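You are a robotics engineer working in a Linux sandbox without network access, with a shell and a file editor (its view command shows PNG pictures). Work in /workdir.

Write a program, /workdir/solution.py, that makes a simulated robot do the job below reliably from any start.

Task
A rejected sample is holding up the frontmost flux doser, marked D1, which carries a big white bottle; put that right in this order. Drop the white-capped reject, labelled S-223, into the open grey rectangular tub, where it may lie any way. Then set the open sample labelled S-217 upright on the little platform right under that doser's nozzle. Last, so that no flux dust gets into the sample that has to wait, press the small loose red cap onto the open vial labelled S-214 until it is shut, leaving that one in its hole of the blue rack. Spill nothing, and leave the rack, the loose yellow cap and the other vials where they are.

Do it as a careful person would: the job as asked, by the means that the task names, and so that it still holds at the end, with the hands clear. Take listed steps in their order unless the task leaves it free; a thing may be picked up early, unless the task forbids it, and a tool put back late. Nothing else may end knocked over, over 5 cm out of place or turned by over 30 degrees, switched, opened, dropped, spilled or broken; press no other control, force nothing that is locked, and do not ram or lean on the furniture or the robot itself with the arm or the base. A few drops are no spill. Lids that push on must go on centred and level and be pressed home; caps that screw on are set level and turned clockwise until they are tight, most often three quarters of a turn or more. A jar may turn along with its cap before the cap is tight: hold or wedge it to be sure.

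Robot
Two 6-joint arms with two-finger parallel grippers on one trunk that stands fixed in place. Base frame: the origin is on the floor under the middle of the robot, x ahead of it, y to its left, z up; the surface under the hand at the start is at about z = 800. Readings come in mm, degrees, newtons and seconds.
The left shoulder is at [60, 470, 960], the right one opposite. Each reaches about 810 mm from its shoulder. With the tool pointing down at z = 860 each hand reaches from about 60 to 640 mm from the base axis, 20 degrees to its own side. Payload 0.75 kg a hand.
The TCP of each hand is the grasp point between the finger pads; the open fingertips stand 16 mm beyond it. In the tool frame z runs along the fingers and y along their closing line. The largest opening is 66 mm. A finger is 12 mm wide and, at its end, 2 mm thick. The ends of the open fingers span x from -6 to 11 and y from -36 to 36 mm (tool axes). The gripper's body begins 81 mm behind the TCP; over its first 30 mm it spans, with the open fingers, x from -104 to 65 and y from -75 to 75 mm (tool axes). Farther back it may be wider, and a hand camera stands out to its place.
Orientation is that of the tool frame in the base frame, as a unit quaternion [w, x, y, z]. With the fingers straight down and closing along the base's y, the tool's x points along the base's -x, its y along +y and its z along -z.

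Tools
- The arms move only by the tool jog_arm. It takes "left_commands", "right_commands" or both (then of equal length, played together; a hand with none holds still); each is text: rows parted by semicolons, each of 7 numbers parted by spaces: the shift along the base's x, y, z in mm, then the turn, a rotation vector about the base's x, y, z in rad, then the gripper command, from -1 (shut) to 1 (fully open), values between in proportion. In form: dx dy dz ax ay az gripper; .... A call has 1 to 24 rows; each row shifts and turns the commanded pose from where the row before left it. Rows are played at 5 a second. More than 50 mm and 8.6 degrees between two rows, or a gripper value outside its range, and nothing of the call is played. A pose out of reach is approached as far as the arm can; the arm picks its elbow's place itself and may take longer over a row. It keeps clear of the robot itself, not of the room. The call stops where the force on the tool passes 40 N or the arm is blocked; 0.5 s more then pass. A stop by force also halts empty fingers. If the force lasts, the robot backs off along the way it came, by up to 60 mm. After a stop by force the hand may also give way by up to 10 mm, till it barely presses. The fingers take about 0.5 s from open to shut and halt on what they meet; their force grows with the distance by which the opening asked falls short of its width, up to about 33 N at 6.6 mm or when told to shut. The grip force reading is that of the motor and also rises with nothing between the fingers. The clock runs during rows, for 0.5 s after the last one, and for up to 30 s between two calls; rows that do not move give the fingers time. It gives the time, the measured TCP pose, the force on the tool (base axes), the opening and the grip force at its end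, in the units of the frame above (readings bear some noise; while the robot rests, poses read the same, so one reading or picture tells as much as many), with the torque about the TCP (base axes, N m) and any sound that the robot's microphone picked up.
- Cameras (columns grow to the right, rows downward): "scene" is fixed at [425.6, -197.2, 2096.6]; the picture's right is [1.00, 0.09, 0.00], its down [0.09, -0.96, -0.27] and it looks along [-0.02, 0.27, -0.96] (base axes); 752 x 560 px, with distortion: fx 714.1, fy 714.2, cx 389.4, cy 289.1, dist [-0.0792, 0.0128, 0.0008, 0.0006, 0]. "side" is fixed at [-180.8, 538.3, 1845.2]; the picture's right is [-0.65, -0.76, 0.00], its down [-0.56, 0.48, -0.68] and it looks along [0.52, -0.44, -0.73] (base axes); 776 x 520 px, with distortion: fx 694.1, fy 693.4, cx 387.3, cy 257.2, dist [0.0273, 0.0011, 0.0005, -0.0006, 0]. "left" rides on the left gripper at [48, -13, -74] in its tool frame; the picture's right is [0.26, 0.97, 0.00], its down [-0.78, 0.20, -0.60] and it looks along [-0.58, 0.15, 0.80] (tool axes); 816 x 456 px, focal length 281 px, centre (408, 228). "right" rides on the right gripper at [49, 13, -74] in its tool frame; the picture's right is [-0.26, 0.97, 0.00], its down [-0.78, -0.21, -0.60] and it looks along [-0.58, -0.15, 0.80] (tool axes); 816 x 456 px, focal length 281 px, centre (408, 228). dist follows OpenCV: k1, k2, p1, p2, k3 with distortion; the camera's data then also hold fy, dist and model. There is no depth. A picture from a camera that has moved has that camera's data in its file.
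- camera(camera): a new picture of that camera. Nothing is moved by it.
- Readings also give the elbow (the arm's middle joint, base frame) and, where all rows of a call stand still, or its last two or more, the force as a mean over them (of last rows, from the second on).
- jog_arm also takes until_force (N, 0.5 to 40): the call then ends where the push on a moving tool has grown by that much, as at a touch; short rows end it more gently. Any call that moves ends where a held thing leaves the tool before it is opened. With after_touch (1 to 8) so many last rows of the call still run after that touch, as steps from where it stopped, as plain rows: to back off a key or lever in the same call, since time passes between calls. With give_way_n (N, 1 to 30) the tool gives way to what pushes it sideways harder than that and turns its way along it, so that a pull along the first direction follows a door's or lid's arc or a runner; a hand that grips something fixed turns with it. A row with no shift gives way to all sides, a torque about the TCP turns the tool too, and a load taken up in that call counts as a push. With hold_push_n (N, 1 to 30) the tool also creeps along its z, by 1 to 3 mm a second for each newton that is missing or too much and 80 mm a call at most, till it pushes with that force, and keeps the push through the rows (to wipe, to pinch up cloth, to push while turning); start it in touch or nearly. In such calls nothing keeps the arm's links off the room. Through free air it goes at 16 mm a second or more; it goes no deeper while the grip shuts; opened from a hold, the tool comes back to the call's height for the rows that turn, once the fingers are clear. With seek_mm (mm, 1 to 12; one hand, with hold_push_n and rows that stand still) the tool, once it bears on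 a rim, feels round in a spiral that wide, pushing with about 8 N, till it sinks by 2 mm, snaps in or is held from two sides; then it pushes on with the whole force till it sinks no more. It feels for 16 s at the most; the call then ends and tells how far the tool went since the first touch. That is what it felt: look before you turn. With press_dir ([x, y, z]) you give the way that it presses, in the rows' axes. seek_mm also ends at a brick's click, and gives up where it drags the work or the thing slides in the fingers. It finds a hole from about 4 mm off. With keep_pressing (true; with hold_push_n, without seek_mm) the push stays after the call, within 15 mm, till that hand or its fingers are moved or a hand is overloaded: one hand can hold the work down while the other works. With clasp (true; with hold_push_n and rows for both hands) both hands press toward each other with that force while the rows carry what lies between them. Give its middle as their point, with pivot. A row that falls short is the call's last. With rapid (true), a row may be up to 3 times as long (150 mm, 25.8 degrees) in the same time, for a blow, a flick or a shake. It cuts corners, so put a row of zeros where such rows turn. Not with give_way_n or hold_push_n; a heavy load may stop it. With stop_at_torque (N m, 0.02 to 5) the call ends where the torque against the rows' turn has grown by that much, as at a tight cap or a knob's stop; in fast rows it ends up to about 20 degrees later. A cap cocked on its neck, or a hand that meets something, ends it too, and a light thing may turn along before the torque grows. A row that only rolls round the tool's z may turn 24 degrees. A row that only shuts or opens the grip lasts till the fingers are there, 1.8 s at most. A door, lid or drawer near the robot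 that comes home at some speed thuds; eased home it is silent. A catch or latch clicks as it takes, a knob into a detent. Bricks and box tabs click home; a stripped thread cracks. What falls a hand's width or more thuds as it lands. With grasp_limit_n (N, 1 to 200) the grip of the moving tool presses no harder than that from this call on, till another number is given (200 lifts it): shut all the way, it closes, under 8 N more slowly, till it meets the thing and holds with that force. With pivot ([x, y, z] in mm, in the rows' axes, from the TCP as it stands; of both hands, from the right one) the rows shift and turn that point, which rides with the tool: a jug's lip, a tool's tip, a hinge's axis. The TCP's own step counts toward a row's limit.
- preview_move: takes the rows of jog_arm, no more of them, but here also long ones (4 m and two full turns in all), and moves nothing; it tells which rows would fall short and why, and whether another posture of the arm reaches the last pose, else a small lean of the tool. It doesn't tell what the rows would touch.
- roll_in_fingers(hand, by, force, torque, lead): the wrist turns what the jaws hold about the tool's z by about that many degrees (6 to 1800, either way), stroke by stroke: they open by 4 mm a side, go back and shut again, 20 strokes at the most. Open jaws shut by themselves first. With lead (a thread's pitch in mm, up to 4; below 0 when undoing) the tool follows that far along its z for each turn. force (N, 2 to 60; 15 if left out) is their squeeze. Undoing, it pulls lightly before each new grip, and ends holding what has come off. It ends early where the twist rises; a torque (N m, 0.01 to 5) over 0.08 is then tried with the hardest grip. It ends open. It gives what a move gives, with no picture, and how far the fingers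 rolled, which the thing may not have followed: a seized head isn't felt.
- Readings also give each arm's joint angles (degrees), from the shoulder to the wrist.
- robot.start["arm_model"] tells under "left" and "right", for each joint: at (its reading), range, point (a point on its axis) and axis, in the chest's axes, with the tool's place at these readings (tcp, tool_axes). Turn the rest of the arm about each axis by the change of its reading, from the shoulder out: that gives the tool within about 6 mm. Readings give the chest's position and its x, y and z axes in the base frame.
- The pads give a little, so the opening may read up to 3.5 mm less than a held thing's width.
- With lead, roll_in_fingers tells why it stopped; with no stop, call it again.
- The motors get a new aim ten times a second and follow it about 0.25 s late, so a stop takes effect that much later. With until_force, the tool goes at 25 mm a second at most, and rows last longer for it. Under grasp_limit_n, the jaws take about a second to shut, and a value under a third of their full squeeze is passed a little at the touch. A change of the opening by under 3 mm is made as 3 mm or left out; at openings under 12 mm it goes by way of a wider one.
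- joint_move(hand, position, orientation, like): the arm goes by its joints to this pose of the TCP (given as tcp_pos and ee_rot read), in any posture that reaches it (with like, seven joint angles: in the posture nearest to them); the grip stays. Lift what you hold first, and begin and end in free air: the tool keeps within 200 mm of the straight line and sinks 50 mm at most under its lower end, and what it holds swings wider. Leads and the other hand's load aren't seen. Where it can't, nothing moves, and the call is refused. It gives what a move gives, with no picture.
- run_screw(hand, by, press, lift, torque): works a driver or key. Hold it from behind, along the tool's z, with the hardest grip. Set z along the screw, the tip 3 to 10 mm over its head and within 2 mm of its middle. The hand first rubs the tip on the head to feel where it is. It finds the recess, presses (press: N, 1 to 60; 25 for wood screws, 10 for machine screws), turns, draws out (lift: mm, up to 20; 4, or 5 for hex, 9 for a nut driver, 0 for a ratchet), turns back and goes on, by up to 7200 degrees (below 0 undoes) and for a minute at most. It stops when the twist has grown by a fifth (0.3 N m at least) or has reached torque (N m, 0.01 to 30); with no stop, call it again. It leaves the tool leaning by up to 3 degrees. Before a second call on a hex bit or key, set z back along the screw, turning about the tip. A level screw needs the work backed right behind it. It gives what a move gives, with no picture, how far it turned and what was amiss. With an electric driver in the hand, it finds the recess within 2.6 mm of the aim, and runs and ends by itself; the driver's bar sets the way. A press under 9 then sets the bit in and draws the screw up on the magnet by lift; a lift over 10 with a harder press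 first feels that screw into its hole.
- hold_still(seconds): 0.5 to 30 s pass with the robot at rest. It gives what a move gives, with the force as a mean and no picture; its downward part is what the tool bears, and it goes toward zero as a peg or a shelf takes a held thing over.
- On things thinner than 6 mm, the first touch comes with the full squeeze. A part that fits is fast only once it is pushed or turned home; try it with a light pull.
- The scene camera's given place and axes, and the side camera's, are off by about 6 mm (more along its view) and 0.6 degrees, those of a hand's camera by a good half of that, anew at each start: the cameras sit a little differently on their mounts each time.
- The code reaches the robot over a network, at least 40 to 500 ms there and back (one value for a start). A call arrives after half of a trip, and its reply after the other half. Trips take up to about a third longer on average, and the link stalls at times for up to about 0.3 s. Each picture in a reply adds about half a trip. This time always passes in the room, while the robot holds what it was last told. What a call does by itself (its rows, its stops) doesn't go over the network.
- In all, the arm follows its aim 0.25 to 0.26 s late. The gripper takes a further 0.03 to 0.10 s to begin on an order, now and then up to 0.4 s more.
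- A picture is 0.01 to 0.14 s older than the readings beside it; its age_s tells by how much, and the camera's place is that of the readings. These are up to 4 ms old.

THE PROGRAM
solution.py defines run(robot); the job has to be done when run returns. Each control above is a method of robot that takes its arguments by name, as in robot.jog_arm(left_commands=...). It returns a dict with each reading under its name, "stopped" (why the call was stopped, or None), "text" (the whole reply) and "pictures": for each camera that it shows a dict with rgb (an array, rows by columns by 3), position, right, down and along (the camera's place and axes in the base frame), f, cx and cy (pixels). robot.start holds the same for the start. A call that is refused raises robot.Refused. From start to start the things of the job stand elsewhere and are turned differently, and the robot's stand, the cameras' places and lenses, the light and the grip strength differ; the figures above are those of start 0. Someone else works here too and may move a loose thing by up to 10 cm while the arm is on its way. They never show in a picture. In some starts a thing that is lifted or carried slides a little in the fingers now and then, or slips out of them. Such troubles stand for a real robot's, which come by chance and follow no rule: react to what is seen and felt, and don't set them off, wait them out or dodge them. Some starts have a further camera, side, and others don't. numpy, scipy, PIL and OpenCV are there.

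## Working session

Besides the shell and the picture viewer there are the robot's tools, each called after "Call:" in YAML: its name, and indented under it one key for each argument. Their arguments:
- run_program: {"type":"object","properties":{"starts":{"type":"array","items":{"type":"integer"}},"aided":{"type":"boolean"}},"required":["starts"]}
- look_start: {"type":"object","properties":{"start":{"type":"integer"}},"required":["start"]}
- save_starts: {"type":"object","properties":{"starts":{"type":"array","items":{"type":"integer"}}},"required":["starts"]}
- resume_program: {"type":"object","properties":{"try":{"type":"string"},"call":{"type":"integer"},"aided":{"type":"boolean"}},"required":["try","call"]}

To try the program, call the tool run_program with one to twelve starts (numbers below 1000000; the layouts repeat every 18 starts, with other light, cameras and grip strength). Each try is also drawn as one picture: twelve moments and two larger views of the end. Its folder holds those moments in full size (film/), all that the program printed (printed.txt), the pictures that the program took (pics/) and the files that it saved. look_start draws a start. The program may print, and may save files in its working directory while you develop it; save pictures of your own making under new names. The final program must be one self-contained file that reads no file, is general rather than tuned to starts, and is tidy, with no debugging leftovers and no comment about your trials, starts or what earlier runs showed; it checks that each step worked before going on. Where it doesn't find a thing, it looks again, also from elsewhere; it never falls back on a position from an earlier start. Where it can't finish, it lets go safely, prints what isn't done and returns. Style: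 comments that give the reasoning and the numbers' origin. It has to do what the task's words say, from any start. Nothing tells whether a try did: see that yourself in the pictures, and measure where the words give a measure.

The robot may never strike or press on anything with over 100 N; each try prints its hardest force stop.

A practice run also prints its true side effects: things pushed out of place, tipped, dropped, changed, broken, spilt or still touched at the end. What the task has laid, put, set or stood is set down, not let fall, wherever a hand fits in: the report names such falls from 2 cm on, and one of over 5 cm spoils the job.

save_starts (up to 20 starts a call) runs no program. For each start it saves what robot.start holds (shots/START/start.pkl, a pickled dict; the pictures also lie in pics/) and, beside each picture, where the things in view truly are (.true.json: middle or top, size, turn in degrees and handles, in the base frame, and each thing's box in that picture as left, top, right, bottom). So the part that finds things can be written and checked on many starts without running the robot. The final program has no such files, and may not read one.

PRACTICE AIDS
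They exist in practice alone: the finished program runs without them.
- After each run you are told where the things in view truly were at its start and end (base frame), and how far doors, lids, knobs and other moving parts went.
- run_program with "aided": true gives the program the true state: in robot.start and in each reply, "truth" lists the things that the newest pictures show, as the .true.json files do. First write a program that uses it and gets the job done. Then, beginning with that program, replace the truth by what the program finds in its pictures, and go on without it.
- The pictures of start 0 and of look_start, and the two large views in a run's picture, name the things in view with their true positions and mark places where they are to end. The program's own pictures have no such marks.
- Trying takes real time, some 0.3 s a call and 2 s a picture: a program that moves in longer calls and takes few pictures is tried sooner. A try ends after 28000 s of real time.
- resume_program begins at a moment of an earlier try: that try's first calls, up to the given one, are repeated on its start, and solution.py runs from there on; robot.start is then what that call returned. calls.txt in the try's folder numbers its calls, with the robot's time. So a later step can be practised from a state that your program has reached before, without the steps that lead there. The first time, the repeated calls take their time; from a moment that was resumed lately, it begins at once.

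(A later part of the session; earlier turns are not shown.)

Call:
run_program:
  starts: [9,3,11]
  aided: true

```text
start 9: the program ran to its end; ended at 111 s after 58 calls; force stops 0; side effects: none; picture: runs/013_start9/film.png
truly, at the start (base frame, mm): rejected sample vial middle [706.0, 320.0, 1026.0], turned -90.0 degrees; reject tub middle [381.0, 31.0, 856.0], turned 42.0 degrees; sample vial middle [294.0, 177.0, 831.0], turned -43.0 degrees; first doser stand top [706.0, 320.0, 995.0], turned -90.0 degrees; sample vial middle [423.0, -172.0, 835.0], turned -90.0 degrees; front mixer cup middle [481.0, 433.0, 1206.0], turned to 0.0 degrees (shut 0.0, open 360.0); front mixer clamp middle [471.0, 434.0, 1268.0], turned to 0.0 degrees (shut 0.0, open 155.0); front clamp shoe middle [471.0, 453.0, 1273.0], slid to -0.0 (shut 0.0, open 4.0); jar lid middle [437.0, -475.0, 859.0], turned -90.0 degrees; jar lid middle [437.0, -390.0, 859.0], turned -90.0 degrees; limestone jar middle [437.0, -475.0, 831.0], turned -90.0 degrees; iron ore jar middle [437.0, -390.0, 831.0], turned -90.0 degrees; vial cap middle [423.0, -256.0, 865.0], turned -90.0 degrees; vial cap middle [350.0, -300.0, 804.0], turned -90.0 degrees; dosed sample vial middle [423.0, -256.0, 835.0], turned -90.0 degrees; sample spoon middle [472.0, -565.0, 807.0], turned 0.0 degrees
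truly, at the end (base frame, mm): rejected sample vial middle [358.0, 29.0, 835.0], turned -142.0 degrees; reject tub middle [381.0, 31.0, 856.0], turned 42.0 degrees; sample vial middle [707.0, 320.0, 1026.0], turned -57.0 degrees; first doser stand top [706.0, 320.0, 995.0], turned -90.0 degrees; sample vial middle [423.0, -172.0, 835.0], turned -90.0 degrees; front mixer cup middle [481.0, 433.0, 1206.0], turned to 0.0 degrees (shut 0.0, open 360.0); front clamp shoe middle [471.0, 453.0, 1273.0], slid to -0.0 (shut 0.0, open 4.0); front mixer clamp middle [471.0, 434.0, 1268.0], turned to 0.0 degrees (shut 0.0, open 155.0); jar lid middle [437.0, -475.0, 859.0], turned -90.0 degrees; jar lid middle [437.0, -390.0, 859.0], turned -90.0 degrees; limestone jar middle [437.0, -475.0, 831.0], turned -90.0 degrees; iron ore jar middle [437.0, -390.0, 831.0], turned -90.0 degrees; vial cap middle [350.0, -300.0, 804.0], turned -90.0 degrees; sponge middle [452.0, -650.0, 816.0]; vial cap middle [423.0, -256.0, 865.0], turned -90.0 degrees; sample spoon middle [472.0, -565.0, 807.0], turned 0.0 degrees
truly, parts that move: front mixer cup turns from 0 (shut) to 360 (open) degrees: 0 at the start, 0 to 0 on the way, 0 at the end; front mixer clamp turns from 0 (shut) to 155 (open) degrees: 0 at the start, 0 to 0 on the way, 0 at the end; front clamp shoe slides from 0 (shut) to 4 (open) mm: -0 at the start, -0 to -0 on the way, -0 at the end; main switch turns from 0 (shut) to 90 (open) degrees: 90 at the start, 90 to 90 on the way, 90 at the end; reset switch turns from 0 (shut) to 60 (open) degrees: 60 at the start, 60 to 60 on the way, 60 at the end; extraction switch turns from 0 (shut) to 60 (open) degrees: 60 at the start, 60 to 60 on the way, 60 at the end; doser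 dial turns from 0 (shut) to 135 (open) degrees: 0 at the start, 0 to 0 on the way, 0 at the end; grams dial turns from 0 (shut) to 100 (open) degrees: 0 at the start, 0 to 0 on the way, 0 at the end
24.5] err [-1.   1.5 -3.1] [0 0 1 1 1 0]
out turn [ 1.5  0.7 -2.5]
tub plan 68.00 [ 383.5   38.1 1064.1  -23.1   80. ]
   follow left [ 383.5   38.1 1064.1  -23.1   80. ] err [ 1.6 -3.4  2.3] [0 1 0 0 1 1]
tub_view turn [-0.2 -0.9 -2.8]
tub 0.42 [11.1  3.7  1.9]
   follow left [384.9  37.5 982.  -23.1  45. ] err [-0.2  1.6  1. ] [0 0 1 1 0 0]
tub_hover turn [ 0.8 -0.7 -2.9]
   follow left [384.9  37.5 942.  -23.1  38. ] err [0.1 0.1 1.9] [0 1 1 1 0 0]
tub_low turn [ 1.2 -0.3 -2.9]
   follow left [384.9  37.5 982.  -23.1  45. ] err [0.  0.6 1. ] [1 0 0 0 1 1]
   follow left [ 393.1   34.  1005.   -23.1   80. ] err [-0.5 -0.   0.7] [1 1 0 0 1 1]
tub_after turn [-0.5 -0.7 -2.9]
side plan 68.00 [296.2 183.  848.   25.   25. ]
   follow left [247.4 160.2 930.9  25.   50. ] err [-0.8  2.   0.3] [0 1 1 1 1 0]
vial_view turn [ 0.7  0.6 -2.7]
vial_view 0.82 off [ 7.1 -2.6  8.5] shift [ 7.9  9.  -6. ]
   follow left [296.2 183.  903.   25.   25. ] err [-1.9  2.4 -0.9] [1 1 1 1 1 0]
vial_above turn [ 1.4  1.3 -2. ]
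vial_above 0.23 off [ 1.6  0.1 -1.9] shift [ 6.3  8.9 -4.2]
   follow left [296.2 183.  848.   25.   25. ] err [ 0.5 -4.6  3.1] [1 1 0 1 0 0]
      trim 3 err [ 0.6 -2.   0. ]
      trim 3 err [-0.5 -0.1 -0.4]
vial_at turn [ 1.6  1.1 -1.8]
gap 29.30 [41.4 -0.3 23.9]
vial_held turn [ 1.5  1.3 -1.3]
   follow left [296.2 183.  878.   25.   25. ] err [-0.3  2.4 -5.7] [0 0 1 0 1 1]
vial_up30 turn [ 1.6  1.2 -2.2]
doser plan 14.14 [ 713.9  323.2 1043.    11.7   25. ]
   follow left [ 655.1  311.  1064.    11.7   25. ] err [ 0.6  2.7 -2.1] [1 1 0 0 0 1]
near2 turn [ 1.5  0.  -2.9]
near2 0.60 off [-10.8   4.3  -5.9] shift [17.1  4.6  1.7]
   follow left [ 689.2  318.4 1063.7   11.7   25. ] err [ 1.3  1.2 -1.1] [1 1 0 0 1 1]
near3 turn [ 1.6 -0.  -2.7]
near3 0.54 off [3.8 1.5 2.1] shift [13.3  3.1 -0.4]
   follow left [ 713.6  323.4 1063.7   11.7   25. ] err [ 1.5 -1.3 -0.7] [1 1 0 0 1 1]
over turn [ 1.5 -0.1 -2.5]
over 0.35 off [ 0.4  0.3 -0.4] shift [12.9  2.8 -0.1]
      trim 3 err [0.3 0.5 1.6]
over2 turn [ 1.6 -0.1 -2.5]
   follow left [ 713.6  323.4 1052.7   11.7   25. ] err [-0.   0.6 -2. ] [0 1 1 1 0 0]
half turn [ 1.5 -0.1 -2.5]
   follow left [ 713.6  323.4 1040.7   11.7   25. ] err [0.4 1.  1.8] [0 1 1 1 0 0]
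down turn [ 1.6  0.  -2.4]
open turn [ 1.5  0.  -2.5]
   follow left [ 664.9  313.1 1043.    11.7   25. ] err [0.2 2.5 8.2] [0 0 1 1 1 0]
after turn [ 1.6  0.1 -3. ]
   follow left [ 230.  520. 1150.    0.   90.] err [-2.6 -1.5  5.3] [1 1 0 1 1 1]

start 3: the program ran to its end; ended at 107 s after 57 calls; force stops 0; side effects: none; picture: runs/013_start3/film.png
truly, at the start (base frame, mm): rejected sample vial middle [706.0, 220.0, 1026.0], turned -90.0 degrees; reject tub middle [350.0, -71.0, 856.0], turned -57.0 degrees; sample vial middle [401.0, 72.0, 831.0], turned -36.0 degrees; first doser stand top [706.0, 220.0, 995.0], turned -90.0 degrees; sample vial middle [546.0, -272.0, 835.0], turned -90.0 degrees; front mixer cup middle [481.0, 333.0, 1206.0], turned to 0.0 degrees (shut 0.0, open 360.0); front clamp shoe middle [471.0, 353.0, 1273.0], slid to -0.0 (shut 0.0, open 4.0); front mixer clamp middle [471.0, 334.0, 1268.0], turned to 0.0 degrees (shut 0.0, open 155.0); vial cap middle [350.0, -400.0, 804.0], turned -90.0 degrees; jar lid middle [560.0, -490.0, 859.0], turned -90.0 degrees; vial cap middle [546.0, -356.0, 865.0], turned -90.0 degrees; jar lid middle [560.0, -575.0, 859.0], turned -90.0 degrees; iron ore jar middle [560.0, -490.0, 831.0], turned -90.0 degrees; dosed sample vial middle [546.0, -356.0, 835.0], turned -90.0 degrees; limestone jar middle [560.0, -575.0, 831.0], turned -90.0 degrees; small vial rack middle [567.0, -335.0, 821.0], turned -90.0 degrees
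truly, at the end (base frame, mm): rejected sample vial middle [341.0, -62.0, 835.0], turned -141.0 degrees; reject tub middle [350.0, -71.0, 856.0], turned -57.0 degrees; sample vial middle [705.0, 222.0, 1026.0], turned 49.0 degrees; first doser stand top [706.0, 220.0, 995.0], turned -90.0 degrees; sample vial middle [546.0, -272.0, 835.0], turned -90.0 degrees; front clamp shoe middle [471.0, 353.0, 1273.0], slid to -0.0 (shut 0.0, open 4.0); front mixer cup middle [481.0, 333.0, 1206.0], turned to 0.0 degrees (shut 0.0, open 360.0); front mixer clamp middle [471.0, 334.0, 1268.0], turned to 0.0 degrees (shut 0.0, open 155.0); vial cap middle [350.0, -400.0, 804.0], turned -90.0 degrees; jar lid middle [560.0, -490.0, 859.0], turned -90.0 degrees; jar lid middle [560.0, -575.0, 859.0], turned -90.0 degrees
truly, parts that move: front mixer cup turns from 0 (shut) to 360 (open) degrees: 0 at the start, 0 to 0 on the way, 0 at the end; front clamp shoe slides from 0 (shut) to 4 (open) mm: -0 at the start, -0 to -0 on the way, -0 at the end; front mixer clamp turns from 0 (shut) to 155 (open) degrees: 0 at the start, 0 to 0 on the way, 0 at the end; extraction switch turns from 0 (shut) to 60 (open) degrees: 60 at the start, 60 to 60 on the way, 60 at the end; reset switch turns from 0 (shut) to 60 (open) degrees: 60 at the start, 60 to 60 on the way, 60 at the end; main switch turns from 0 (shut) to 90 (open) degrees: 90 at the start, 90 to 90 on the way, 90 at the end; doser dial turns from 0 (shut) to 135 (open) degrees: 0 at the start, 0 to 0 on the way, 0 at the end; grams dial turns from 0 (shut) to 100 (open) degrees: 0 at the start, 0 to 0 on the way, 0 at the end

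   follow left [ 655.1  178.2 1057.3   18.    24.3] err [-1.2  0.5  1.4] [0 0 1 1 1 0]
out turn [ 1.2 -1.4 -1.5]
tub plan 68.00 [ 303.7  -65.4 1054.4  -32.9   60. ]
   follow left [ 303.7  -65.4 1054.4  -32.9   60. ] err [-1.2 -2.8  3.5] [0 1 0 0 1 1]
tub_view turn [ 0.2 -1.7 -0.5]
tub 0.75 [ 7.2 -7.5  3.8]
   follow left [348.4 -94.4 982.  -32.9  45. ] err [0.5 0.3 0.5] [1 1 1 1 0 0]
tub_hover turn [ 0.2 -1.5 -1.5]
   follow left [348.4 -94.4 942.  -32.9  38. ] err [ 0.5 -0.1  1.5] [0 1 1 1 0 0]
tub_low turn [ 0.2 -1.2 -2.1]
   follow left [348.4 -94.4 982.  -32.9  45. ] err [ 1.5 -0.5  3.2] [1 0 0 0 1 1]
   follow left [ 328.8  -81.7 1002.4  -32.9   60. ] err [-0.8  0.2 -1.7] [1 1 0 0 1 1]
tub_after turn [ 0.3 -1.7 -0.8]
side plan 25.30 [400.   51.7 848.  -80.   25. ]
   follow left [390.6 104.7 930.9 -80.   50. ] err [-0.2 -1.2  0.7] [1 1 1 0 1 1]
vial_view turn [ 1.9 -0.8 -1.2]
vial_view 1.00 off [ 7.2 -7.8 13.6] shift [ -7.2 -30.1  -6.3]
   follow left [400.   51.7 903.  -80.   25. ] err [ 1.7 -1.   2.9] [0 1 0 0 1 1]
vial_above turn [ 2.1 -0.2 -1.9]
vial_above 0.66 off [ 5.7 -1.8  1. ] shift [-12.9 -28.3  -7.3]
   follow left [400.   51.7 848.  -80.   25. ] err [-0.1 -1.6  1. ] [0 1 0 0 1 1]
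      trim 3 err [0.4 0.1 1.3]
vial_at turn [ 1.9 -0.2 -2. ]
gap 29.50 [43.2 -0.4 24. ]
vial_held turn [ 1.9  0.4 -2.2]
   follow left [400.   51.7 878.  -80.   25. ] err [ 1.9 -0.7  2.8] [0 0 1 1 0 0]
vial_up30 turn [ 2.1  0.1 -2. ]
doser plan 14.02 [ 702.9  194.7 1043.    10.1   25. ]
   follow left [ 643.8  184.1 1064.    10.1   25. ] err [-0.3 -2.9 -3.4] [1 1 0 0 1 1]
near2 turn [ 1.2 -1.2 -1.4]
near2 0.49 off [-9.4 10.8 -6.9] shift [ -3.4 -39.2  -0.5]
   follow left [ 678.8  190.8 1065.3   10.1   25. ] err [ 1.4 -2.3  0. ] [1 1 0 0 0 1]
near3 turn [ 1.2 -1.2 -1.2]
near3 0.45 off [-2.3 -1.3 -1.5] shift [ -1.1 -37.9   1. ]
   follow left [ 703.4  195.2 1065.3   10.1   25. ] err [ 0.4 -0.4 -0.6] [1 1 0 0 1 1]
over turn [ 1.2 -1.2 -1.2]
over 0.33 off [-0.1 -0.  -0.8] shift [ -1.1 -37.9   1.8]
over2 turn [ 1.2 -1.2 -1.2]
   follow left [ 703.4  195.2 1054.3   10.1   25. ] err [-0.1 -0.4  1.2] [0 1 1 1 0 0]
half turn [ 1.3 -1.2 -1.3]
   follow left [ 703.4  195.2 1042.3   10.1   25. ] err [ 1.  -0.5 12.5] [1 1 1 1 0 0]
down turn [ 1.3 -1.1 -1.3]
open turn [ 1.2 -1.2 -1.5]
   follow left [ 653.7  185.9 1043.    10.1   25. ] err [0.4 1.1 2.7] [0 0 1 1 1 0]
after turn [ 1.2 -1.2 -1.7]
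   follow left [ 230.  520. 1150.    0.   90.] err [-2.3 -4.7 10.4] [1 1 0 1 1 1]

start 11: the program ran to its end; ended at 135 s after 61 calls; force stops 0; side effects: none; picture: runs/013_start11/film.png
truly, at the start (base frame, mm): rejected sample vial middle [706.0, 370.0, 1026.0], turned -90.0 degrees; reject tub middle [447.0, 64.0, 856.0], turned 91.0 degrees; sample vial middle [374.0, 229.0, 831.0], turned 14.0 degrees; first doser stand top [706.0, 370.0, 995.0], turned -90.0 degrees; sample vial middle [435.0, -122.0, 835.0], turned -90.0 degrees; front clamp shoe middle [471.0, 503.0, 1273.0], slid to -0.0 (shut 0.0, open 4.0); front mixer clamp middle [471.0, 484.0, 1268.0], turned to 0.0 degrees (shut 0.0, open 155.0); front mixer cup middle [481.0, 483.0, 1206.0], turned to 0.0 degrees (shut 0.0, open 360.0); jar lid middle [449.0, -425.0, 859.0], turned -90.0 degrees; jar lid middle [449.0, -340.0, 859.0], turned -90.0 degrees; limestone jar middle [449.0, -425.0, 831.0], turned -90.0 degrees; iron ore jar middle [449.0, -340.0, 831.0], turned -90.0 degrees; sponge middle [464.0, -600.0, 816.0]; sample spoon middle [484.0, -515.0, 807.0], turned 0.0 degrees; vial cap middle [435.0, -206.0, 865.0], turned -90.0 degrees; vial cap middle [350.0, -250.0, 804.0], turned -90.0 degrees
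truly, at the end (base frame, mm): rejected sample vial middle [442.0, 70.0, 835.0], turned -141.0 degrees; reject tub middle [447.0, 64.0, 856.0], turned 91.0 degrees; sample vial middle [706.0, 372.0, 1026.0], turned 30.0 degrees; first doser stand top [706.0, 370.0, 995.0], turned -90.0 degrees; sample vial middle [435.0, -122.0, 835.0], turned -90.0 degrees; front mixer cup middle [481.0, 483.0, 1206.0], turned to 0.0 degrees (shut 0.0, open 360.0); front mixer clamp middle [471.0, 484.0, 1268.0], turned to 0.0 degrees (shut 0.0, open 155.0); front clamp shoe middle [471.0, 503.0, 1273.0], slid to -0.0 (shut 0.0, open 4.0); jar lid middle [449.0, -425.0, 859.0], turned -90.0 degrees; limestone jar middle [449.0, -425.0, 831.0], turned -90.0 degrees; jar lid middle [449.0, -340.0, 859.0], turned -90.0 degrees; sponge middle [464.0, -600.0, 816.0]; iron ore jar middle [449.0, -340.0, 831.0], turned -90.0 degrees; sample spoon middle [484.0, -515.0, 807.0], turned 0.0 degrees
truly, parts that move: front clamp shoe slides from 0 (shut) to 4 (open) mm: -0 at the start, -0 to -0 on the way, -0 at the end; front mixer clamp turns from 0 (shut) to 155 (open) degrees: 0 at the start, 0 to 0 on the way, 0 at the end; front mixer cup turns from 0 (shut) to 360 (open) degrees: 0 at the start, 0 to 0 on the way, 0 at the end; reset switch turns from 0 (shut) to 60 (open) degrees: 60 at the start, 60 to 60 on the way, 60 at the end; main switch turns from 0 (shut) to 90 (open) degrees: 90 at the start, 90 to 90 on the way, 90 at the end; extraction switch turns from 0 (shut) to 60 (open) degrees: 60 at the start, 60 to 60 on the way, 60 at the end; doser dial turns from 0 (shut) to 135 (open) degrees: 0 at the start, 0 to 0 on the way, 0 at the end; grams dial turns from 0 (shut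) to 100 (open) degrees: 0 at the start, 0 to 0 on the way, 0 at the end
3.9 0.6 0.4] [0 0 1 1 1 0]
out turn [0.8 1.9 0.9]
tub plan 56.68 [ 419.    80.9 1061.5  -15.8   70. ]
   follow left [ 419.    80.9 1061.5  -15.8   70. ] err [2.9 2.  3.2] [0 1 0 0 1 1]
tub_view turn [ 1.1  1.7 -1.2]
tub 0.42 [ 5.3 -0.5 -6.8]
   follow left [445.7  73.3 982.  -15.8  45. ] err [0.  1.8 2.7] [0 1 1 1 0 0]
tub_hover turn [1.7 0.9 0.4]
   follow left [445.7  73.3 942.  -15.8  38. ] err [-2.   1.  -0.6] [0 1 1 1 0 0]
tub_low turn [1.6 0.2 0.6]
   follow left [445.7  73.3 982.  -15.8  45. ] err [-2.2  1.5  3. ] [1 0 0 0 1 1]
   follow left [ 438.7   75.3 1005.1  -15.8   70. ] err [ 1.6 -0.3 -1. ] [1 1 0 0 1 1]
tub_after turn [ 1.   1.5 -1.1]
side plan 66.86 [370.1 236.5 848.   25.   25. ]
   follow left [321.3 213.7 930.9  25.   50. ] err [ 0.3  1.1 -0.1] [0 0 1 1 1 0]
vial_view turn [2.  1.  0.4]
vial_view 0.99 off [-2.6 -4.7 -0.8] shift [ 6.3 20.1 -4.7]
   follow left [370.1 236.5 903.   25.   25. ] err [-0.9  1.   2.3] [1 1 1 1 1 0]
vial_above turn [2.1 0.3 1.2]
vial_above 0.37 off [ 1.9  1.6 -4.7] shift [ 4.3 18.5 -0. ]
   follow left [370.1 236.5 848.   25.   25. ] err [-1.3 -0.1 -0.1] [1 1 0 1 0 0]
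vial_at turn [ 2.2 -0.   1.2]
gap 30.30 [41.2 -0.5 24.9]
vial_held turn [ 2.1 -0.1  0.9]
   follow left [370.1 236.5 878.   25.   25. ] err [-2.9  3.4 -3.4] [1 0 1 0 1 1]
vial_up30 turn [2.1 0.2 1.1]
doser plan 12.35 [ 705.4  375.2 1043.    39.7   25. ]
   follow left [ 659.2  336.9 1064.    39.7   25. ] err [ 1.2  0.3 -4.5] [1 1 0 0 0 1]
near2 turn [0.8 1.9 0.9]
near2 0.57 off [-4.1 -1.7  3.5] shift [ 8.4 20.3 -3.5]
   follow left [ 684.9  358.9 1063.9   39.7   25. ] err [1.3 1.6 0.2] [1 1 0 1 0 1]
near3 turn [0.7 1.9 0.9]
near3 0.59 off [4.2 4.2 4.6] shift [ 4.2 16.1 -8.1]
   follow left [ 704.2  374.9 1063.9   39.7   25. ] err [ 0.7 -0.3  1.1] [1 1 0 0 0 1]
over turn [0.6 2.  0.7]
over 0.37 off [0.5 0.8 0.9] shift [ 3.7 15.3 -9. ]
      trim 3 err [ 1.2 -1.   1.1]
      trim 3 err [ 0.3 -1.1  2.7]
      trim 3 err [0.2 0.3 2.4]
      trim 3 err [-0.2 -0.2  2.6]
      trim 3 err [ 0.1 -0.1  0.7]
over2 turn [0.6 2.  0.8]
   follow left [ 704.2  374.9 1052.9   39.7   25. ] err [0.5 1.1 4.7] [1 0 1 1 0 0]
half turn [0.6 2.  0.8]
   follow left [ 704.2  374.9 1040.9   39.7   25. ] err [0.5 1.2 5.6] [0 0 1 1 0 0]
down turn [0.7 1.9 0.8]
open turn [0.7 1.9 0.9]
   follow left [ 666.9  343.3 1043.    39.7   25. ] err [0.2 2.6 1.5] [0 0 1 1 1 0]
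after turn [0.8 1.8 1. ]
   follow left [ 230.  520. 1150.    0.   90.] err [-3.9 -1.8  0.2] [1 1 0 1 1 1]
```

```bash
cd /workdir && ls . src tools runs && wc -l src/*.py && cat src/a_geom.py src/b_see.py
```

```text
.:
old
pics
runs
shots
solution.py
src
start0
tools
view

runs:
002_start9
003_start9
006_start9
007_start9
008_start9
009_start9
010_start9
011_start9
012_start9
013_start11
013_start3
013_start9

src:
a_geom.py
b_see.py
c_find.py
d_arm.py
e_job.py
z_debug.py

tools:
ba.py
build.py
cams.pkl
common.py
crop.py
dev.py
fake.py
kin.py
log.py
manh.py
mont.py
pnp.py
summ.py
trimlog.py
wire.py
   56 src/a_geom.py
  233 src/b_see.py
  172 src/c_find.py
  375 src/d_arm.py
  175 src/e_job.py
   13 src/z_debug.py
 1024 total
import numpy as np
import cv2
from scipy.sparse.csgraph import dijkstra
from scipy.spatial.transform import Rotation

# ---------------------------------------------------------------------------
# Sizes of the things, in mm. Heights are above the floor.
# ---------------------------------------------------------------------------
BENCH_Z = 800.0
VIAL_R, VIAL_H = 15.5, 62.0
CAP_R, CAP_H = 18.1, 8.0
TUB_L, TUB_W, TUB_H = 85.0, 70.0, 112.0
RACK_L, RACK_W, RACK_H, RACK_PITCH, RACK_FLOOR = 174.0, 86.0, 43.0, 42.0, 4.0
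SEAT_Z, CUP_TOP, CUP_R, NOZZLE_TIP = 995.0, 1011.0, 24.0, 1083.0

UP = np.array([0.0, 0.0, 1.0])


def about(axis, angle):
    """Rotation matrices about x, y or z (0, 1, 2) for one angle or an array of angles."""
    angle = np.asarray(angle, float)
    i, j = (axis + 1) % 3, (axis + 2) % 3
    m = np.zeros(angle.shape + (3, 3))
    m[..., axis, axis] = 1
    m[..., i, i] = m[..., j, j] = np.cos(angle)
    m[..., j, i] = np.sin(angle)
    m[..., i, j] = -np.sin(angle)
    return m


def heading(degrees):
    """The level unit vector of that compass direction (0 is ahead, 90 is left)."""
    a = np.radians(degrees)
    return np.stack([np.cos(a), np.sin(a), np.zeros_like(a)], -1)


def bearing(vector):
    return float(np.degrees(np.arctan2(vector[1], vector[0])))


def at_height(point, z):
    return np.array([point[0], point[1], z], float)


def apart(a, b):
    """Distance on the level."""
    return float(np.hypot(a[0] - b[0], a[1] - b[1]))


def grid(*axes):
    return np.stack(np.meshgrid(*axes, indexing="ij"), -1).reshape(-1, len(axes)).astype(float)


def span(half, step):
    n = int(half / step)
    return np.arange(-n, n + 1) * float(step)


# ---------------------------------------------------------------------------
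# Pictures, and outlines that are fitted to them
# ---------------------------------------------------------------------------
class Picture:
    def __init__(self, data):
        self.rgb = np.asarray(data["rgb"])
        self.pos = np.array(data["position"], float)
        u, _, v = np.linalg.svd(np.c_[data["right"], data["down"], data["along"]])
        self.axes = u @ v
        self.focal = np.array([data["f"], data.get("fy", data["f"])], float)
        self.centre = np.array([data["cx"], data["cy"]], float)
        self.dist = np.array(data.get("dist", np.zeros(5)), float)
        soft = cv2.GaussianBlur(self.rgb.astype(np.float32), (0, 0), 0.7)
        r, g, b = np.moveaxis(soft, 2, 0)
        # Logarithms and ratios do not change with the exposure. The added
        # constants keep the grain of nearly black parts from looking like edges.
        self.layers = {
            "grey": np.log(soft.mean(2) + 25),
            "red": (r - np.maximum(g, b)) / (r + 30),
            "green": (g - np.maximum(r, b)) / (g + 30),
            "blue": (b - np.maximum(r, g)) / (b + 30),
            "yellow": (np.minimum(r, g) - b) / (np.maximum(r, g) + 30),
        }

    def project(self, points):
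        c = (np.asarray(points) - self.pos) @ self.axes
        xy = c[..., :2] / np.maximum(c[..., 2:], 1.0)
        if self.dist.any():
            k1, k2, p1, p2, k3 = self.dist
            x, y = np.clip(xy[..., 0], -1.2, 1.2), np.clip(xy[..., 1], -1.2, 1.2)
            rr = x * x + y * y
            k = 1 + rr * (k1 + rr * (k2 + rr * k3))
            xy = np.stack([x * k + 2 * p1 * x * y + p2 * (rr + 2 * x * x),
                           y * k + 2 * p2 * x * y + p1 * (rr + 2 * y * y)], -1)
        return xy * self.focal + self.centre

    def rays(self, pixels):
        xy = (np.asarray(pixels, float).reshape(-1, 1, 2) - self.centre) / self.focal
        xy = cv2.undistortPoints(xy, np.eye(3), self.dist)[:, 0]
        return np.c_[xy, np.ones(len(xy))] @ self.axes.T

    def on_plane(self, pixels, z):
        rays = self.rays(pixels)
        return self.pos + rays * ((z - self.pos[2]) / np.minimum(rays[:, 2:], -1e-3))

    def mm_per_pixel(self, point):
        return float(np.linalg.norm(point - self.pos) / self.focal[0])

    def sample(self, layer, pixels):
        """Values of a layer at these pixels; NaN outside the picture."""
        flat = np.asarray(pixels, np.float32).reshape(-1, 2)
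        n = len(flat)
        flat = np.pad(flat, ((0, -n % 1024), (0, 0))).reshape(-1, 1024, 2)  # remap limits a side's length
        out = cv2.remap(self.layers[layer], flat, None, cv2.INTER_LINEAR, borderValue=np.nan)
        return out.ravel()[:n].reshape(np.shape(pixels)[:-1])

    def blobs(self, layer, least, z):
        """(middle, diameter) of each patch of a colour, taken to lie level at height z."""
        mask = (self.layers[layer] > least).astype(np.uint8)
        found = []
        for contour in cv2.findContours(mask, cv2.RETR_EXTERNAL, cv2.CHAIN_APPROX_NONE)[0]:
            if len(contour) < 10:
                continue
            hull = self.on_plane(cv2.convexHull(contour), z)
            m = cv2.moments(hull[:, :2].astype(np.float32))
            if m["m00"] > 20:
                middle = np.array([m["m10"] / m["m00"], m["m01"] / m["m00"], z])
                found.append((middle, 2 * np.sqrt(m["m00"] / np.pi) + self.mm_per_pixel(middle)))
        return found

    def true_turn(self, bench_yaw):
        """The turn that takes the camera's axes as read to its true ones, or None.

        Nearly all straight edges of the machine run along the bench's three axes, so
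        the plane through the camera and such an edge contains one of those axes.
        """
        grey = np.sqrt(cv2.cvtColor(self.rgb, cv2.COLOR_RGB2GRAY) / 255.0)
        lines = cv2.createLineSegmentDetector().detect((grey * 255).astype(np.uint8))[0]
        if lines is None:
            return None
        lines = lines[:, 0]
        length = np.linalg.norm(lines[:, 2:] - lines[:, :2], axis=1)
        lines, length = lines[length > 18], length[length > 18]
        if len(lines) < 20:
            return None
        bench = about(2, np.radians(bench_yaw))
        normals = np.cross(self.rays(lines[:, :2]), self.rays(lines[:, 2:])) @ bench
        normals /= np.linalg.norm(normals, axis=1, keepdims=True)
        noise = np.hypot(0.45 / length, 0.002)  # half a pixel over the edge's length
        steps = np.radians(span(7.5, 1.25))
        turns = Rotation.from_rotvec(grid(steps, steps, steps)).as_matrix()
        misfit = np.abs(turns @ normals.T).min(1)
        votes = np.exp(-0.5 * (misfit / np.hypot(noise, 0.012)) ** 2) @ np.minimum(length, 80)
        turn = turns[votes.argmax()]
        for slack in (0.012, 0.008, 0.004, 0.002, 0, 0):
            n = normals @ turn.T
            axis = np.abs(n).argmin(1)
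            error, slope = n[np.arange(len(n)), axis], np.cross(n, np.eye(3)[axis])
            sigma = np.hypot(noise, slack)
            weighted = slope.T / (sigma * (1 + (error / sigma / 1.5) ** 2)) ** 2
            information = weighted @ slope + np.eye(3) * 400
            turn = Rotation.from_rotvec(-np.linalg.solve(information, weighted @ error)).as_matrix() @ turn
        if np.sqrt(np.diag(np.linalg.inv(information))).max() > np.radians(0.6):
            return None
        return bench @ turn @ bench.T


# Kinds of edge: brighter inside than outside, a thin bright line, or a step either way.
STEP, RIDGE, EITHER = 0, 1, 2


class Outline:
    """Points on a thing's edges, from its origin, each with the direction out of the thing."""

    def __init__(self, layer="grey", full=0.25):
        self.layer, self.full = layer, full  # full: the contrast of a clear edge
        self.points, self.along, self.out = np.zeros((3, 0, 3))
        self.kind = np.zeros(0, int)

    def add(self, points, along, out, kind):
        self.points = np.r_[self.points, points]
        self.along = np.r_[self.along, np.broadcast_to(along, points.shape)]
        self.out = np.r_[self.out, np.broadcast_to(out, points.shape)]
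        self.kind = np.r_[self.kind, np.full(len(points), kind)]
        return self

    def line(self, a, b, out, n, kind=STEP):
        a, b = np.array(a, float), np.array(b, float)
        points = a + (b - a) * (np.arange(n)[:, None] + 0.5) / n
        return self.add(points, (b - a) / np.linalg.norm(b - a), out, kind)

    def arc(self, radius, z, n, kind=STEP, middle=0.0, half=180.0, out=None):
        angles = middle + half * ((np.arange(n) + 0.5) * 2 / n - 1)
        radial = heading(angles)
        return self.add(radial * radius + UP * z, heading(angles + 90), radial if out is None else out, kind)

    def flanks(self, radius, z0, z1, n, eye, kind=STEP):
        """Both sides of an upright cylinder as seen from eye (given from the origin)."""
        half = np.degrees(np.arccos(min(radius / max(np.hypot(eye[0], eye[1]), 1e-6), 1)))
        for out in heading(bearing(eye) + np.array([-half, half])):
            self.line(out * radius + UP * z0, out * radius + UP * z1, out, n, kind)
        return self

    def drum(self, radius, z0, z1, n, eye):
        """The silhouette of an upright cylinder as seen from above."""
        level = max(np.hypot(eye[0], eye[1]), radius)
        half = np.degrees(np.arccos(radius / level))
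        self.arc(radius, z1, round(n * (1 - half / 180)), STEP, bearing(eye) + 180, 180 - half)
        return self.arc(radius, z0, round(n * half / 180), STEP, bearing(eye), half)

    def turned(self, turn):
        self.points, self.along, self.out = (v @ turn.T for v in (self.points, self.along, self.out))
        return self

    def pixels(self, picture, place):
        """The points in the picture, and the unit normals there that point outward."""
        points = self.points + place
        uv = picture.project(points)
        tangent = picture.project(points + self.along * 0.2) - uv
        normal = tangent[:, ::-1] * [1, -1]
        normal /= np.linalg.norm(normal, axis=1, keepdims=True) + 1e-12
        outward = ((picture.project(points + self.out * 0.2) - uv) * normal).sum(1, keepdims=True)
        return uv, np.where(outward < 0, -normal, normal)

    def response(self, picture, uv, normal, width):
        """Edge contrast at the pixels uv (..., points, 2), sampled width pixels to each side."""
        inner = picture.sample(self.layer, uv - normal * width)
        outer = picture.sample(self.layer, uv + normal * width)
        value = np.where(self.kind == EITHER, np.abs(inner - outer), inner - outer)
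        if (self.kind == RIDGE).any():
            ridge = 2 * picture.sample(self.layer, uv) - inner - outer - np.abs(inner - outer) / 2
            value = np.where(self.kind == RIDGE, ridge, value)
        return np.nan_to_num(value) / self.full

    def scores(self, picture, places, width=1.8):
        """For each place, the share of the outline that the picture shows there."""
        normal = self.pixels(picture, places.mean(0))[1]
        parts = []
        for chunk in np.array_split(places, len(places) // 4000 + 1):
            uv = picture.project(chunk[:, None] + self.points)
            parts.append(np.clip(self.response(picture, uv, normal, width), -0.5, 1).mean(1))
        return np.concatenate(parts)

    def refine(self, picture, place, free=np.eye(3), reach=(4, 3, 2, 1.5), width=1.5):
        """Shift the outline along the free directions onto the nearest edges.

        Returns the place and the share of the points that then lie on an edge.
        """
        place = np.array(place, float)
        for pixels in reach:
            uv, normal = self.pixels(picture, place)
            offsets = span(pixels, 0.25)
            value = self.response(picture, uv + offsets[:, None, None] * normal, normal, width)
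            best = (value * (1 - 0.3 * (offsets[:, None] / pixels) ** 2)).argmax(0)
            near = np.abs(offsets[:, None] - offsets[best]) <= 0.75
            best = np.where(near, value, -np.inf).argmax(0)
            error, strength = offsets[best], np.clip(value[best, np.arange(len(best))], 0, 1)
            slope = np.stack([((picture.project(self.points + place + d) - uv) * normal).sum(1) for d in free], 1)
            shift = np.zeros(len(free))
            for scale in (pixels, pixels / 2, 0.8, 0.6):
                weight = strength / (1 + ((error - slope @ shift) / scale) ** 2) ** 2
                shift = np.linalg.solve((slope.T * weight) @ slope + np.eye(len(free)) * 0.02, (slope.T * weight) @ error)
            place += shift @ free
        return place, float(np.mean(strength * (np.abs(error - slope @ shift) < 1.2)))


def peaks(places, scores, spacing, count):
    """The best places that lie at least spacing apart, as (score, place)."""
    found, scores = [], scores.copy()
    for _ in range(count):
        k = scores.argmax()
        found.append((float(scores[k]), places[k]))
        scores[np.linalg.norm(places[:, :2] - places[k, :2], axis=1) < spacing] = -1
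    return found


def locate(picture, outline_from, guess, reach, rise=None):
    """(share of the outline seen, origin) of a thing within reach of the guess, and within
    rise of its height. outline_from(eye) gives its outline as seen from there."""
    outline = outline_from(picture.pos - guess)
    view = guess + outline.points.mean(0) - picture.pos
    distance = np.linalg.norm(view)
    across = heading(bearing(view) + 90)
    frame = np.array([view / distance, across, np.cross(view / distance, across)])
    step = max(2 * distance / picture.focal[0], reach / 40)
    shifts = grid(span(reach, min(0.04 * distance, reach)), span(reach, step), span(reach, step)) @ frame
    places = guess + shifts[np.abs(shifts[:, 2]) <= (rise or reach)]
    place = places[outline.scores(picture, places).argmax()]
    for _ in range(2):
        place, share = outline_from(picture.pos - place).refine(picture, place)
    return share, place
```

```bash
cd /workdir && cat src/c_find.py
```

```text
# ---------------------------------------------------------------------------
# Finding the things
# ---------------------------------------------------------------------------
# The machine's own frame has its origin on the floor under D1's nozzle, x away from the
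# operator, y to the left. Its fixed parts were measured by triangulation from many views.
# Marks on the control panel: (colour, x, y, z, diameter).
PANEL_MARKS = [("yellow", -96.5, -389.8, 851.0, 59.0), ("red", -96.2, -389.8, 878.0, 38.0),
               ("red", -97.7, -108.9, 856.0, 36.0), ("green", -177.2, -297.3, 856.6, 21.0),
               ("blue", -177.3, -345.6, 856.8, 21.0)]
# Boxes round the fixed parts: (x0, x1, y0, y1, top) for those that stand on the bench,
# (x0, x1, y0, y1, bottom, top) for the others.
PANEL_BOX = (-222, -56, -428, -70, 853)
FIXED_BOXES = [
    PANEL_BOX, (-222, -150, -72, -15, 853),               # panel and its reset box
    (-205, -72, -412, -22, 884),                          # its knobs and buttons
    (-262, -160, 45, 175, 811), (-262, -182, 66, 160, 1100),  # mixer: foot, column with leads
    (-267, -178, 55, 170, 1090, 1108),                    # mixer: top plate
    (-272, -192, 69, 150, 1108, 1260),                    # mixer: head
    (-285, -192, 125, 235, 1108, 1290),                   # mixer: valves and clamp
    (-275, -178, 80, 470, 1290, 1700),                    # dust hood, hose and bracket
    (30, 190, 40, 130, 1500), (-29, 25, -28, 75, 975, 1012),  # doser: column, platform with cup
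    (-29, 29, -12, 12, 1132, 1235), (-12, 12, -29, 29, 1132, 1235),  # doser: round barrel
    (-22, 22, -22, 22, 1132, 1235), (-38, 38, -38, 60, 1232, 1300),  # and the green block over it
    (-75, 75, -75, 75, 1300, 1650),                       # doser: bottle
    (75, 160, -40, 75, 975, 1650),                        # the second doser
    (-70, 1200, -1500, 600, 1480, 1900),                  # the hood over the machine
]


class Machine:
    """Where the machine stands in the robot's frame."""

    def __init__(self, origin, yaw):
        self.origin, self.yaw = at_height(origin, 0), yaw
        self.turn = about(2, np.radians(yaw))

    def to_world(self, points):
        return np.asarray(points, float) @ self.turn.T + self.origin

    def to_own(self, points):
        return (np.asarray(points, float) - self.origin) @ self.turn

    def free_bench(self, places, margin):
        """Which places lie on the bench in front of or beside the panel and the mixer."""
        x, y, _ = self.to_own(places).T
        free = (x > -520) & (x < -40) & (y > -850) & (y < 150)
        for x0, x1, y0, y1, *_ in FIXED_BOXES[:4]:
            free &= (x < x0 - margin) | (x > x1 + margin) | (y < y0 - margin) | (y > y1 + margin)
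        return free


def find_machine(picture):
    """Lay the pattern of the panel's coloured marks over the picture's coloured patches."""
    seen = [[p for p, d in picture.blobs(colour, 0.28, z) if 0.7 * size < d < 1.35 * size]
            for colour, _, _, z, size in PANEL_MARKS]
    model = np.array([complex(x, y) for _, x, y, _, _ in PANEL_MARKS])
    marks = [(k, complex(p[0], p[1])) for k, patches in enumerate(seen) for p in patches]
    best = []
    for i, a in marks:
        for j, b in marks:
            wanted = model[j] - model[i]
            if i >= j or abs(wanted) < 80 or abs(abs(b - a) - abs(wanted)) > 8:
                continue
            turn = np.exp(1j * np.angle((b - a) / wanted))
            agree = {k: p for k, p in marks if abs(a + (model[k] - model[i]) * turn - p) < 8}
            if len(agree) > len(best) and turn.real > 0:
                best = list(agree.items())
    if len(best) < 4:
        return None
    own, found = model[[k for k, _ in best]], np.array([p for _, p in best])
    yaw = np.angle(np.vdot(own - own.mean(), found - found.mean()))
    origin = found.mean() - own.mean() * np.exp(1j * yaw)
    return Machine((origin.real, origin.imag), float(np.degrees(yaw)))


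def rim_outline(eye=None, n=32):
    """An open vial's rim shows as a thin bright ring in the middle of its wall."""
    return Outline(full=0.3).arc(VIAL_R - 0.6, 0, n, RIDGE)


def tub_outline(yaw):
    """The tub's rim is a thin line that is lighter than the tub's inside."""
    outline = Outline(full=0.2)
    for side in range(4):
        out, along = heading(yaw + 90 * side), heading(yaw + 90 * side + 90)
        far, half = (TUB_L / 2, TUB_W / 2)[::1 if side % 2 == 0 else -1]
        outline.line(out * (far - 1.2) - along * (half - 6), out * (far - 1.2) + along * (half - 6), out, 9, RIDGE)
    return outline


def find_tub(picture, places):
    """(score, middle of the opening, yaw) of the tub among these places at its rim's height."""
    # Its inside is in deep shade: try the rim only where something dark shows in the opening.
    shade = picture.sample("grey", picture.project(places[:, None] + grid(span(20, 20), span(20, 20), [0])))
    places = places[np.sort(shade, axis=1)[:, 1] < np.median(picture.layers["grey"]) - 0.35]
    if len(places) == 0:
        return 0.0, None, 0.0
    width = max(1.6, 3.5 / picture.mm_per_pixel(places.mean(0)))
    tried = [peak + (yaw,) for yaw in range(0, 180, 5)
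             for peak in peaks(places, tub_outline(yaw).scores(picture, places, width), 30, 2)]
    best = (0.0, None, 0.0)
    for _, place, coarse in sorted(tried, key=lambda t: -t[0])[:8]:
        near = place + grid(span(3, 1), span(3, 1), [0])
        for yaw in coarse + span(3, 1.5):
            score, place = peaks(near, tub_outline(yaw).scores(picture, near, width), 1, 1)[0]
            if score > best[0]:
                best = (score, place, float(yaw))
    return best


def find_rims(picture, places, count):
    """(score, middle) of the likeliest rims of open vials among these places."""
    width = max(1.8, 2.5 / picture.mm_per_pixel(places.mean(0)))
    found = []
    for _, place in peaks(places, rim_outline(n=16).scores(picture, places, width), 15, 3 * count):
        near = place + grid(span(2, 0.5), span(2, 0.5), [0])
        found.append(peaks(near, rim_outline().scores(picture, near, width), 1, 1)[0])
    return sorted(found, key=lambda f: -f[0])[:count]


def find_rack(picture):
    """(middle of its top, yaw of its long side) of the blue patch that has the rack's size, or None."""
    mask = (picture.layers["blue"] > 0.22).astype(np.uint8)
    for contour in cv2.findContours(mask, cv2.RETR_EXTERNAL, cv2.CHAIN_APPROX_SIMPLE)[0]:
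        if cv2.contourArea(contour) > 500:
            top = picture.on_plane(contour, BENCH_Z + RACK_H)
            middle, (a, b), yaw = cv2.minAreaRect(top[:, :2].astype(np.float32))
            if abs(max(a, b) - RACK_L) < 15 and abs(min(a, b) - RACK_W) < 15:
                return at_height(middle, BENCH_Z + RACK_H), yaw + (90 if b > a else 0)
    return None


def rack_holes(middle, yaw):
    return middle + grid([-1.5, -0.5, 0.5, 1.5], [-0.5, 0.5], [0]) * RACK_PITCH @ about(2, np.radians(yaw)).T


def cap_outline(eye, colour="red"):
    """A cap's silhouette, from the middle of its top."""
    return Outline(colour, full=0.3).drum(CAP_R, -CAP_H, 0, 48, eye)


def find_loose_cap(picture, machine, colour):
    """The middle of the top of the small round cap of this colour on the bench, or None."""
    best = (0.7, None)
    for middle, size in picture.blobs(colour, 0.28, BENCH_Z + CAP_H):
        # Blur makes a bright patch on the dark bench look some 6 mm wider.
        if abs(size - 2 * CAP_R - 6) < 8 and machine.free_bench(middle[None], 10)[0]:
            near = middle + grid(span(4, 0.5), span(4, 0.5), [0])
            scores = cap_outline(picture.pos - middle, colour).scores(picture, near, 2.5)
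            if scores.max() > best[0]:
                best = (scores.max(), near[scores > scores.max() - 0.02].mean(0))
    return best[1]


def doser_outline(eye, parts=("cup", "nozzle")):
    """The doser's round parts about its axis, as a hand camera sees them from beside the cup."""
    outline, near = Outline(full=0.3), bearing(eye)
    if "cup" in parts:
        outline.flanks(CUP_R, CUP_TOP - 15, CUP_TOP - 2, 12, eye)
        for side in (-1, 1):  # the cup's top edge, left and right of a vial in it
            outline.arc(CUP_R - 1, CUP_TOP, 4, STEP, near + side * 112, 12, UP)
    if "nozzle" in parts:
        outline.flanks(5.5, NOZZLE_TIP + 2, NOZZLE_TIP + 24, 8, eye, EITHER)
        outline.arc(5.5, NOZZLE_TIP, 4, STEP, near, 45, -UP)
        outline.flanks(29, 1138, 1200, 10, eye, EITHER).arc(29, 1134, 12, EITHER, near, 65, -UP)
    if "cap" in parts:
        top = SEAT_Z + VIAL_H + 3
        outline.flanks(CAP_R, top - CAP_H + 1, top - 1, 5, eye)
        outline.arc(CAP_R, top, 14, STEP, near, 70, UP).arc(CAP_R, top - CAP_H, 14, STEP, near, 55, -UP)
    return outline
```

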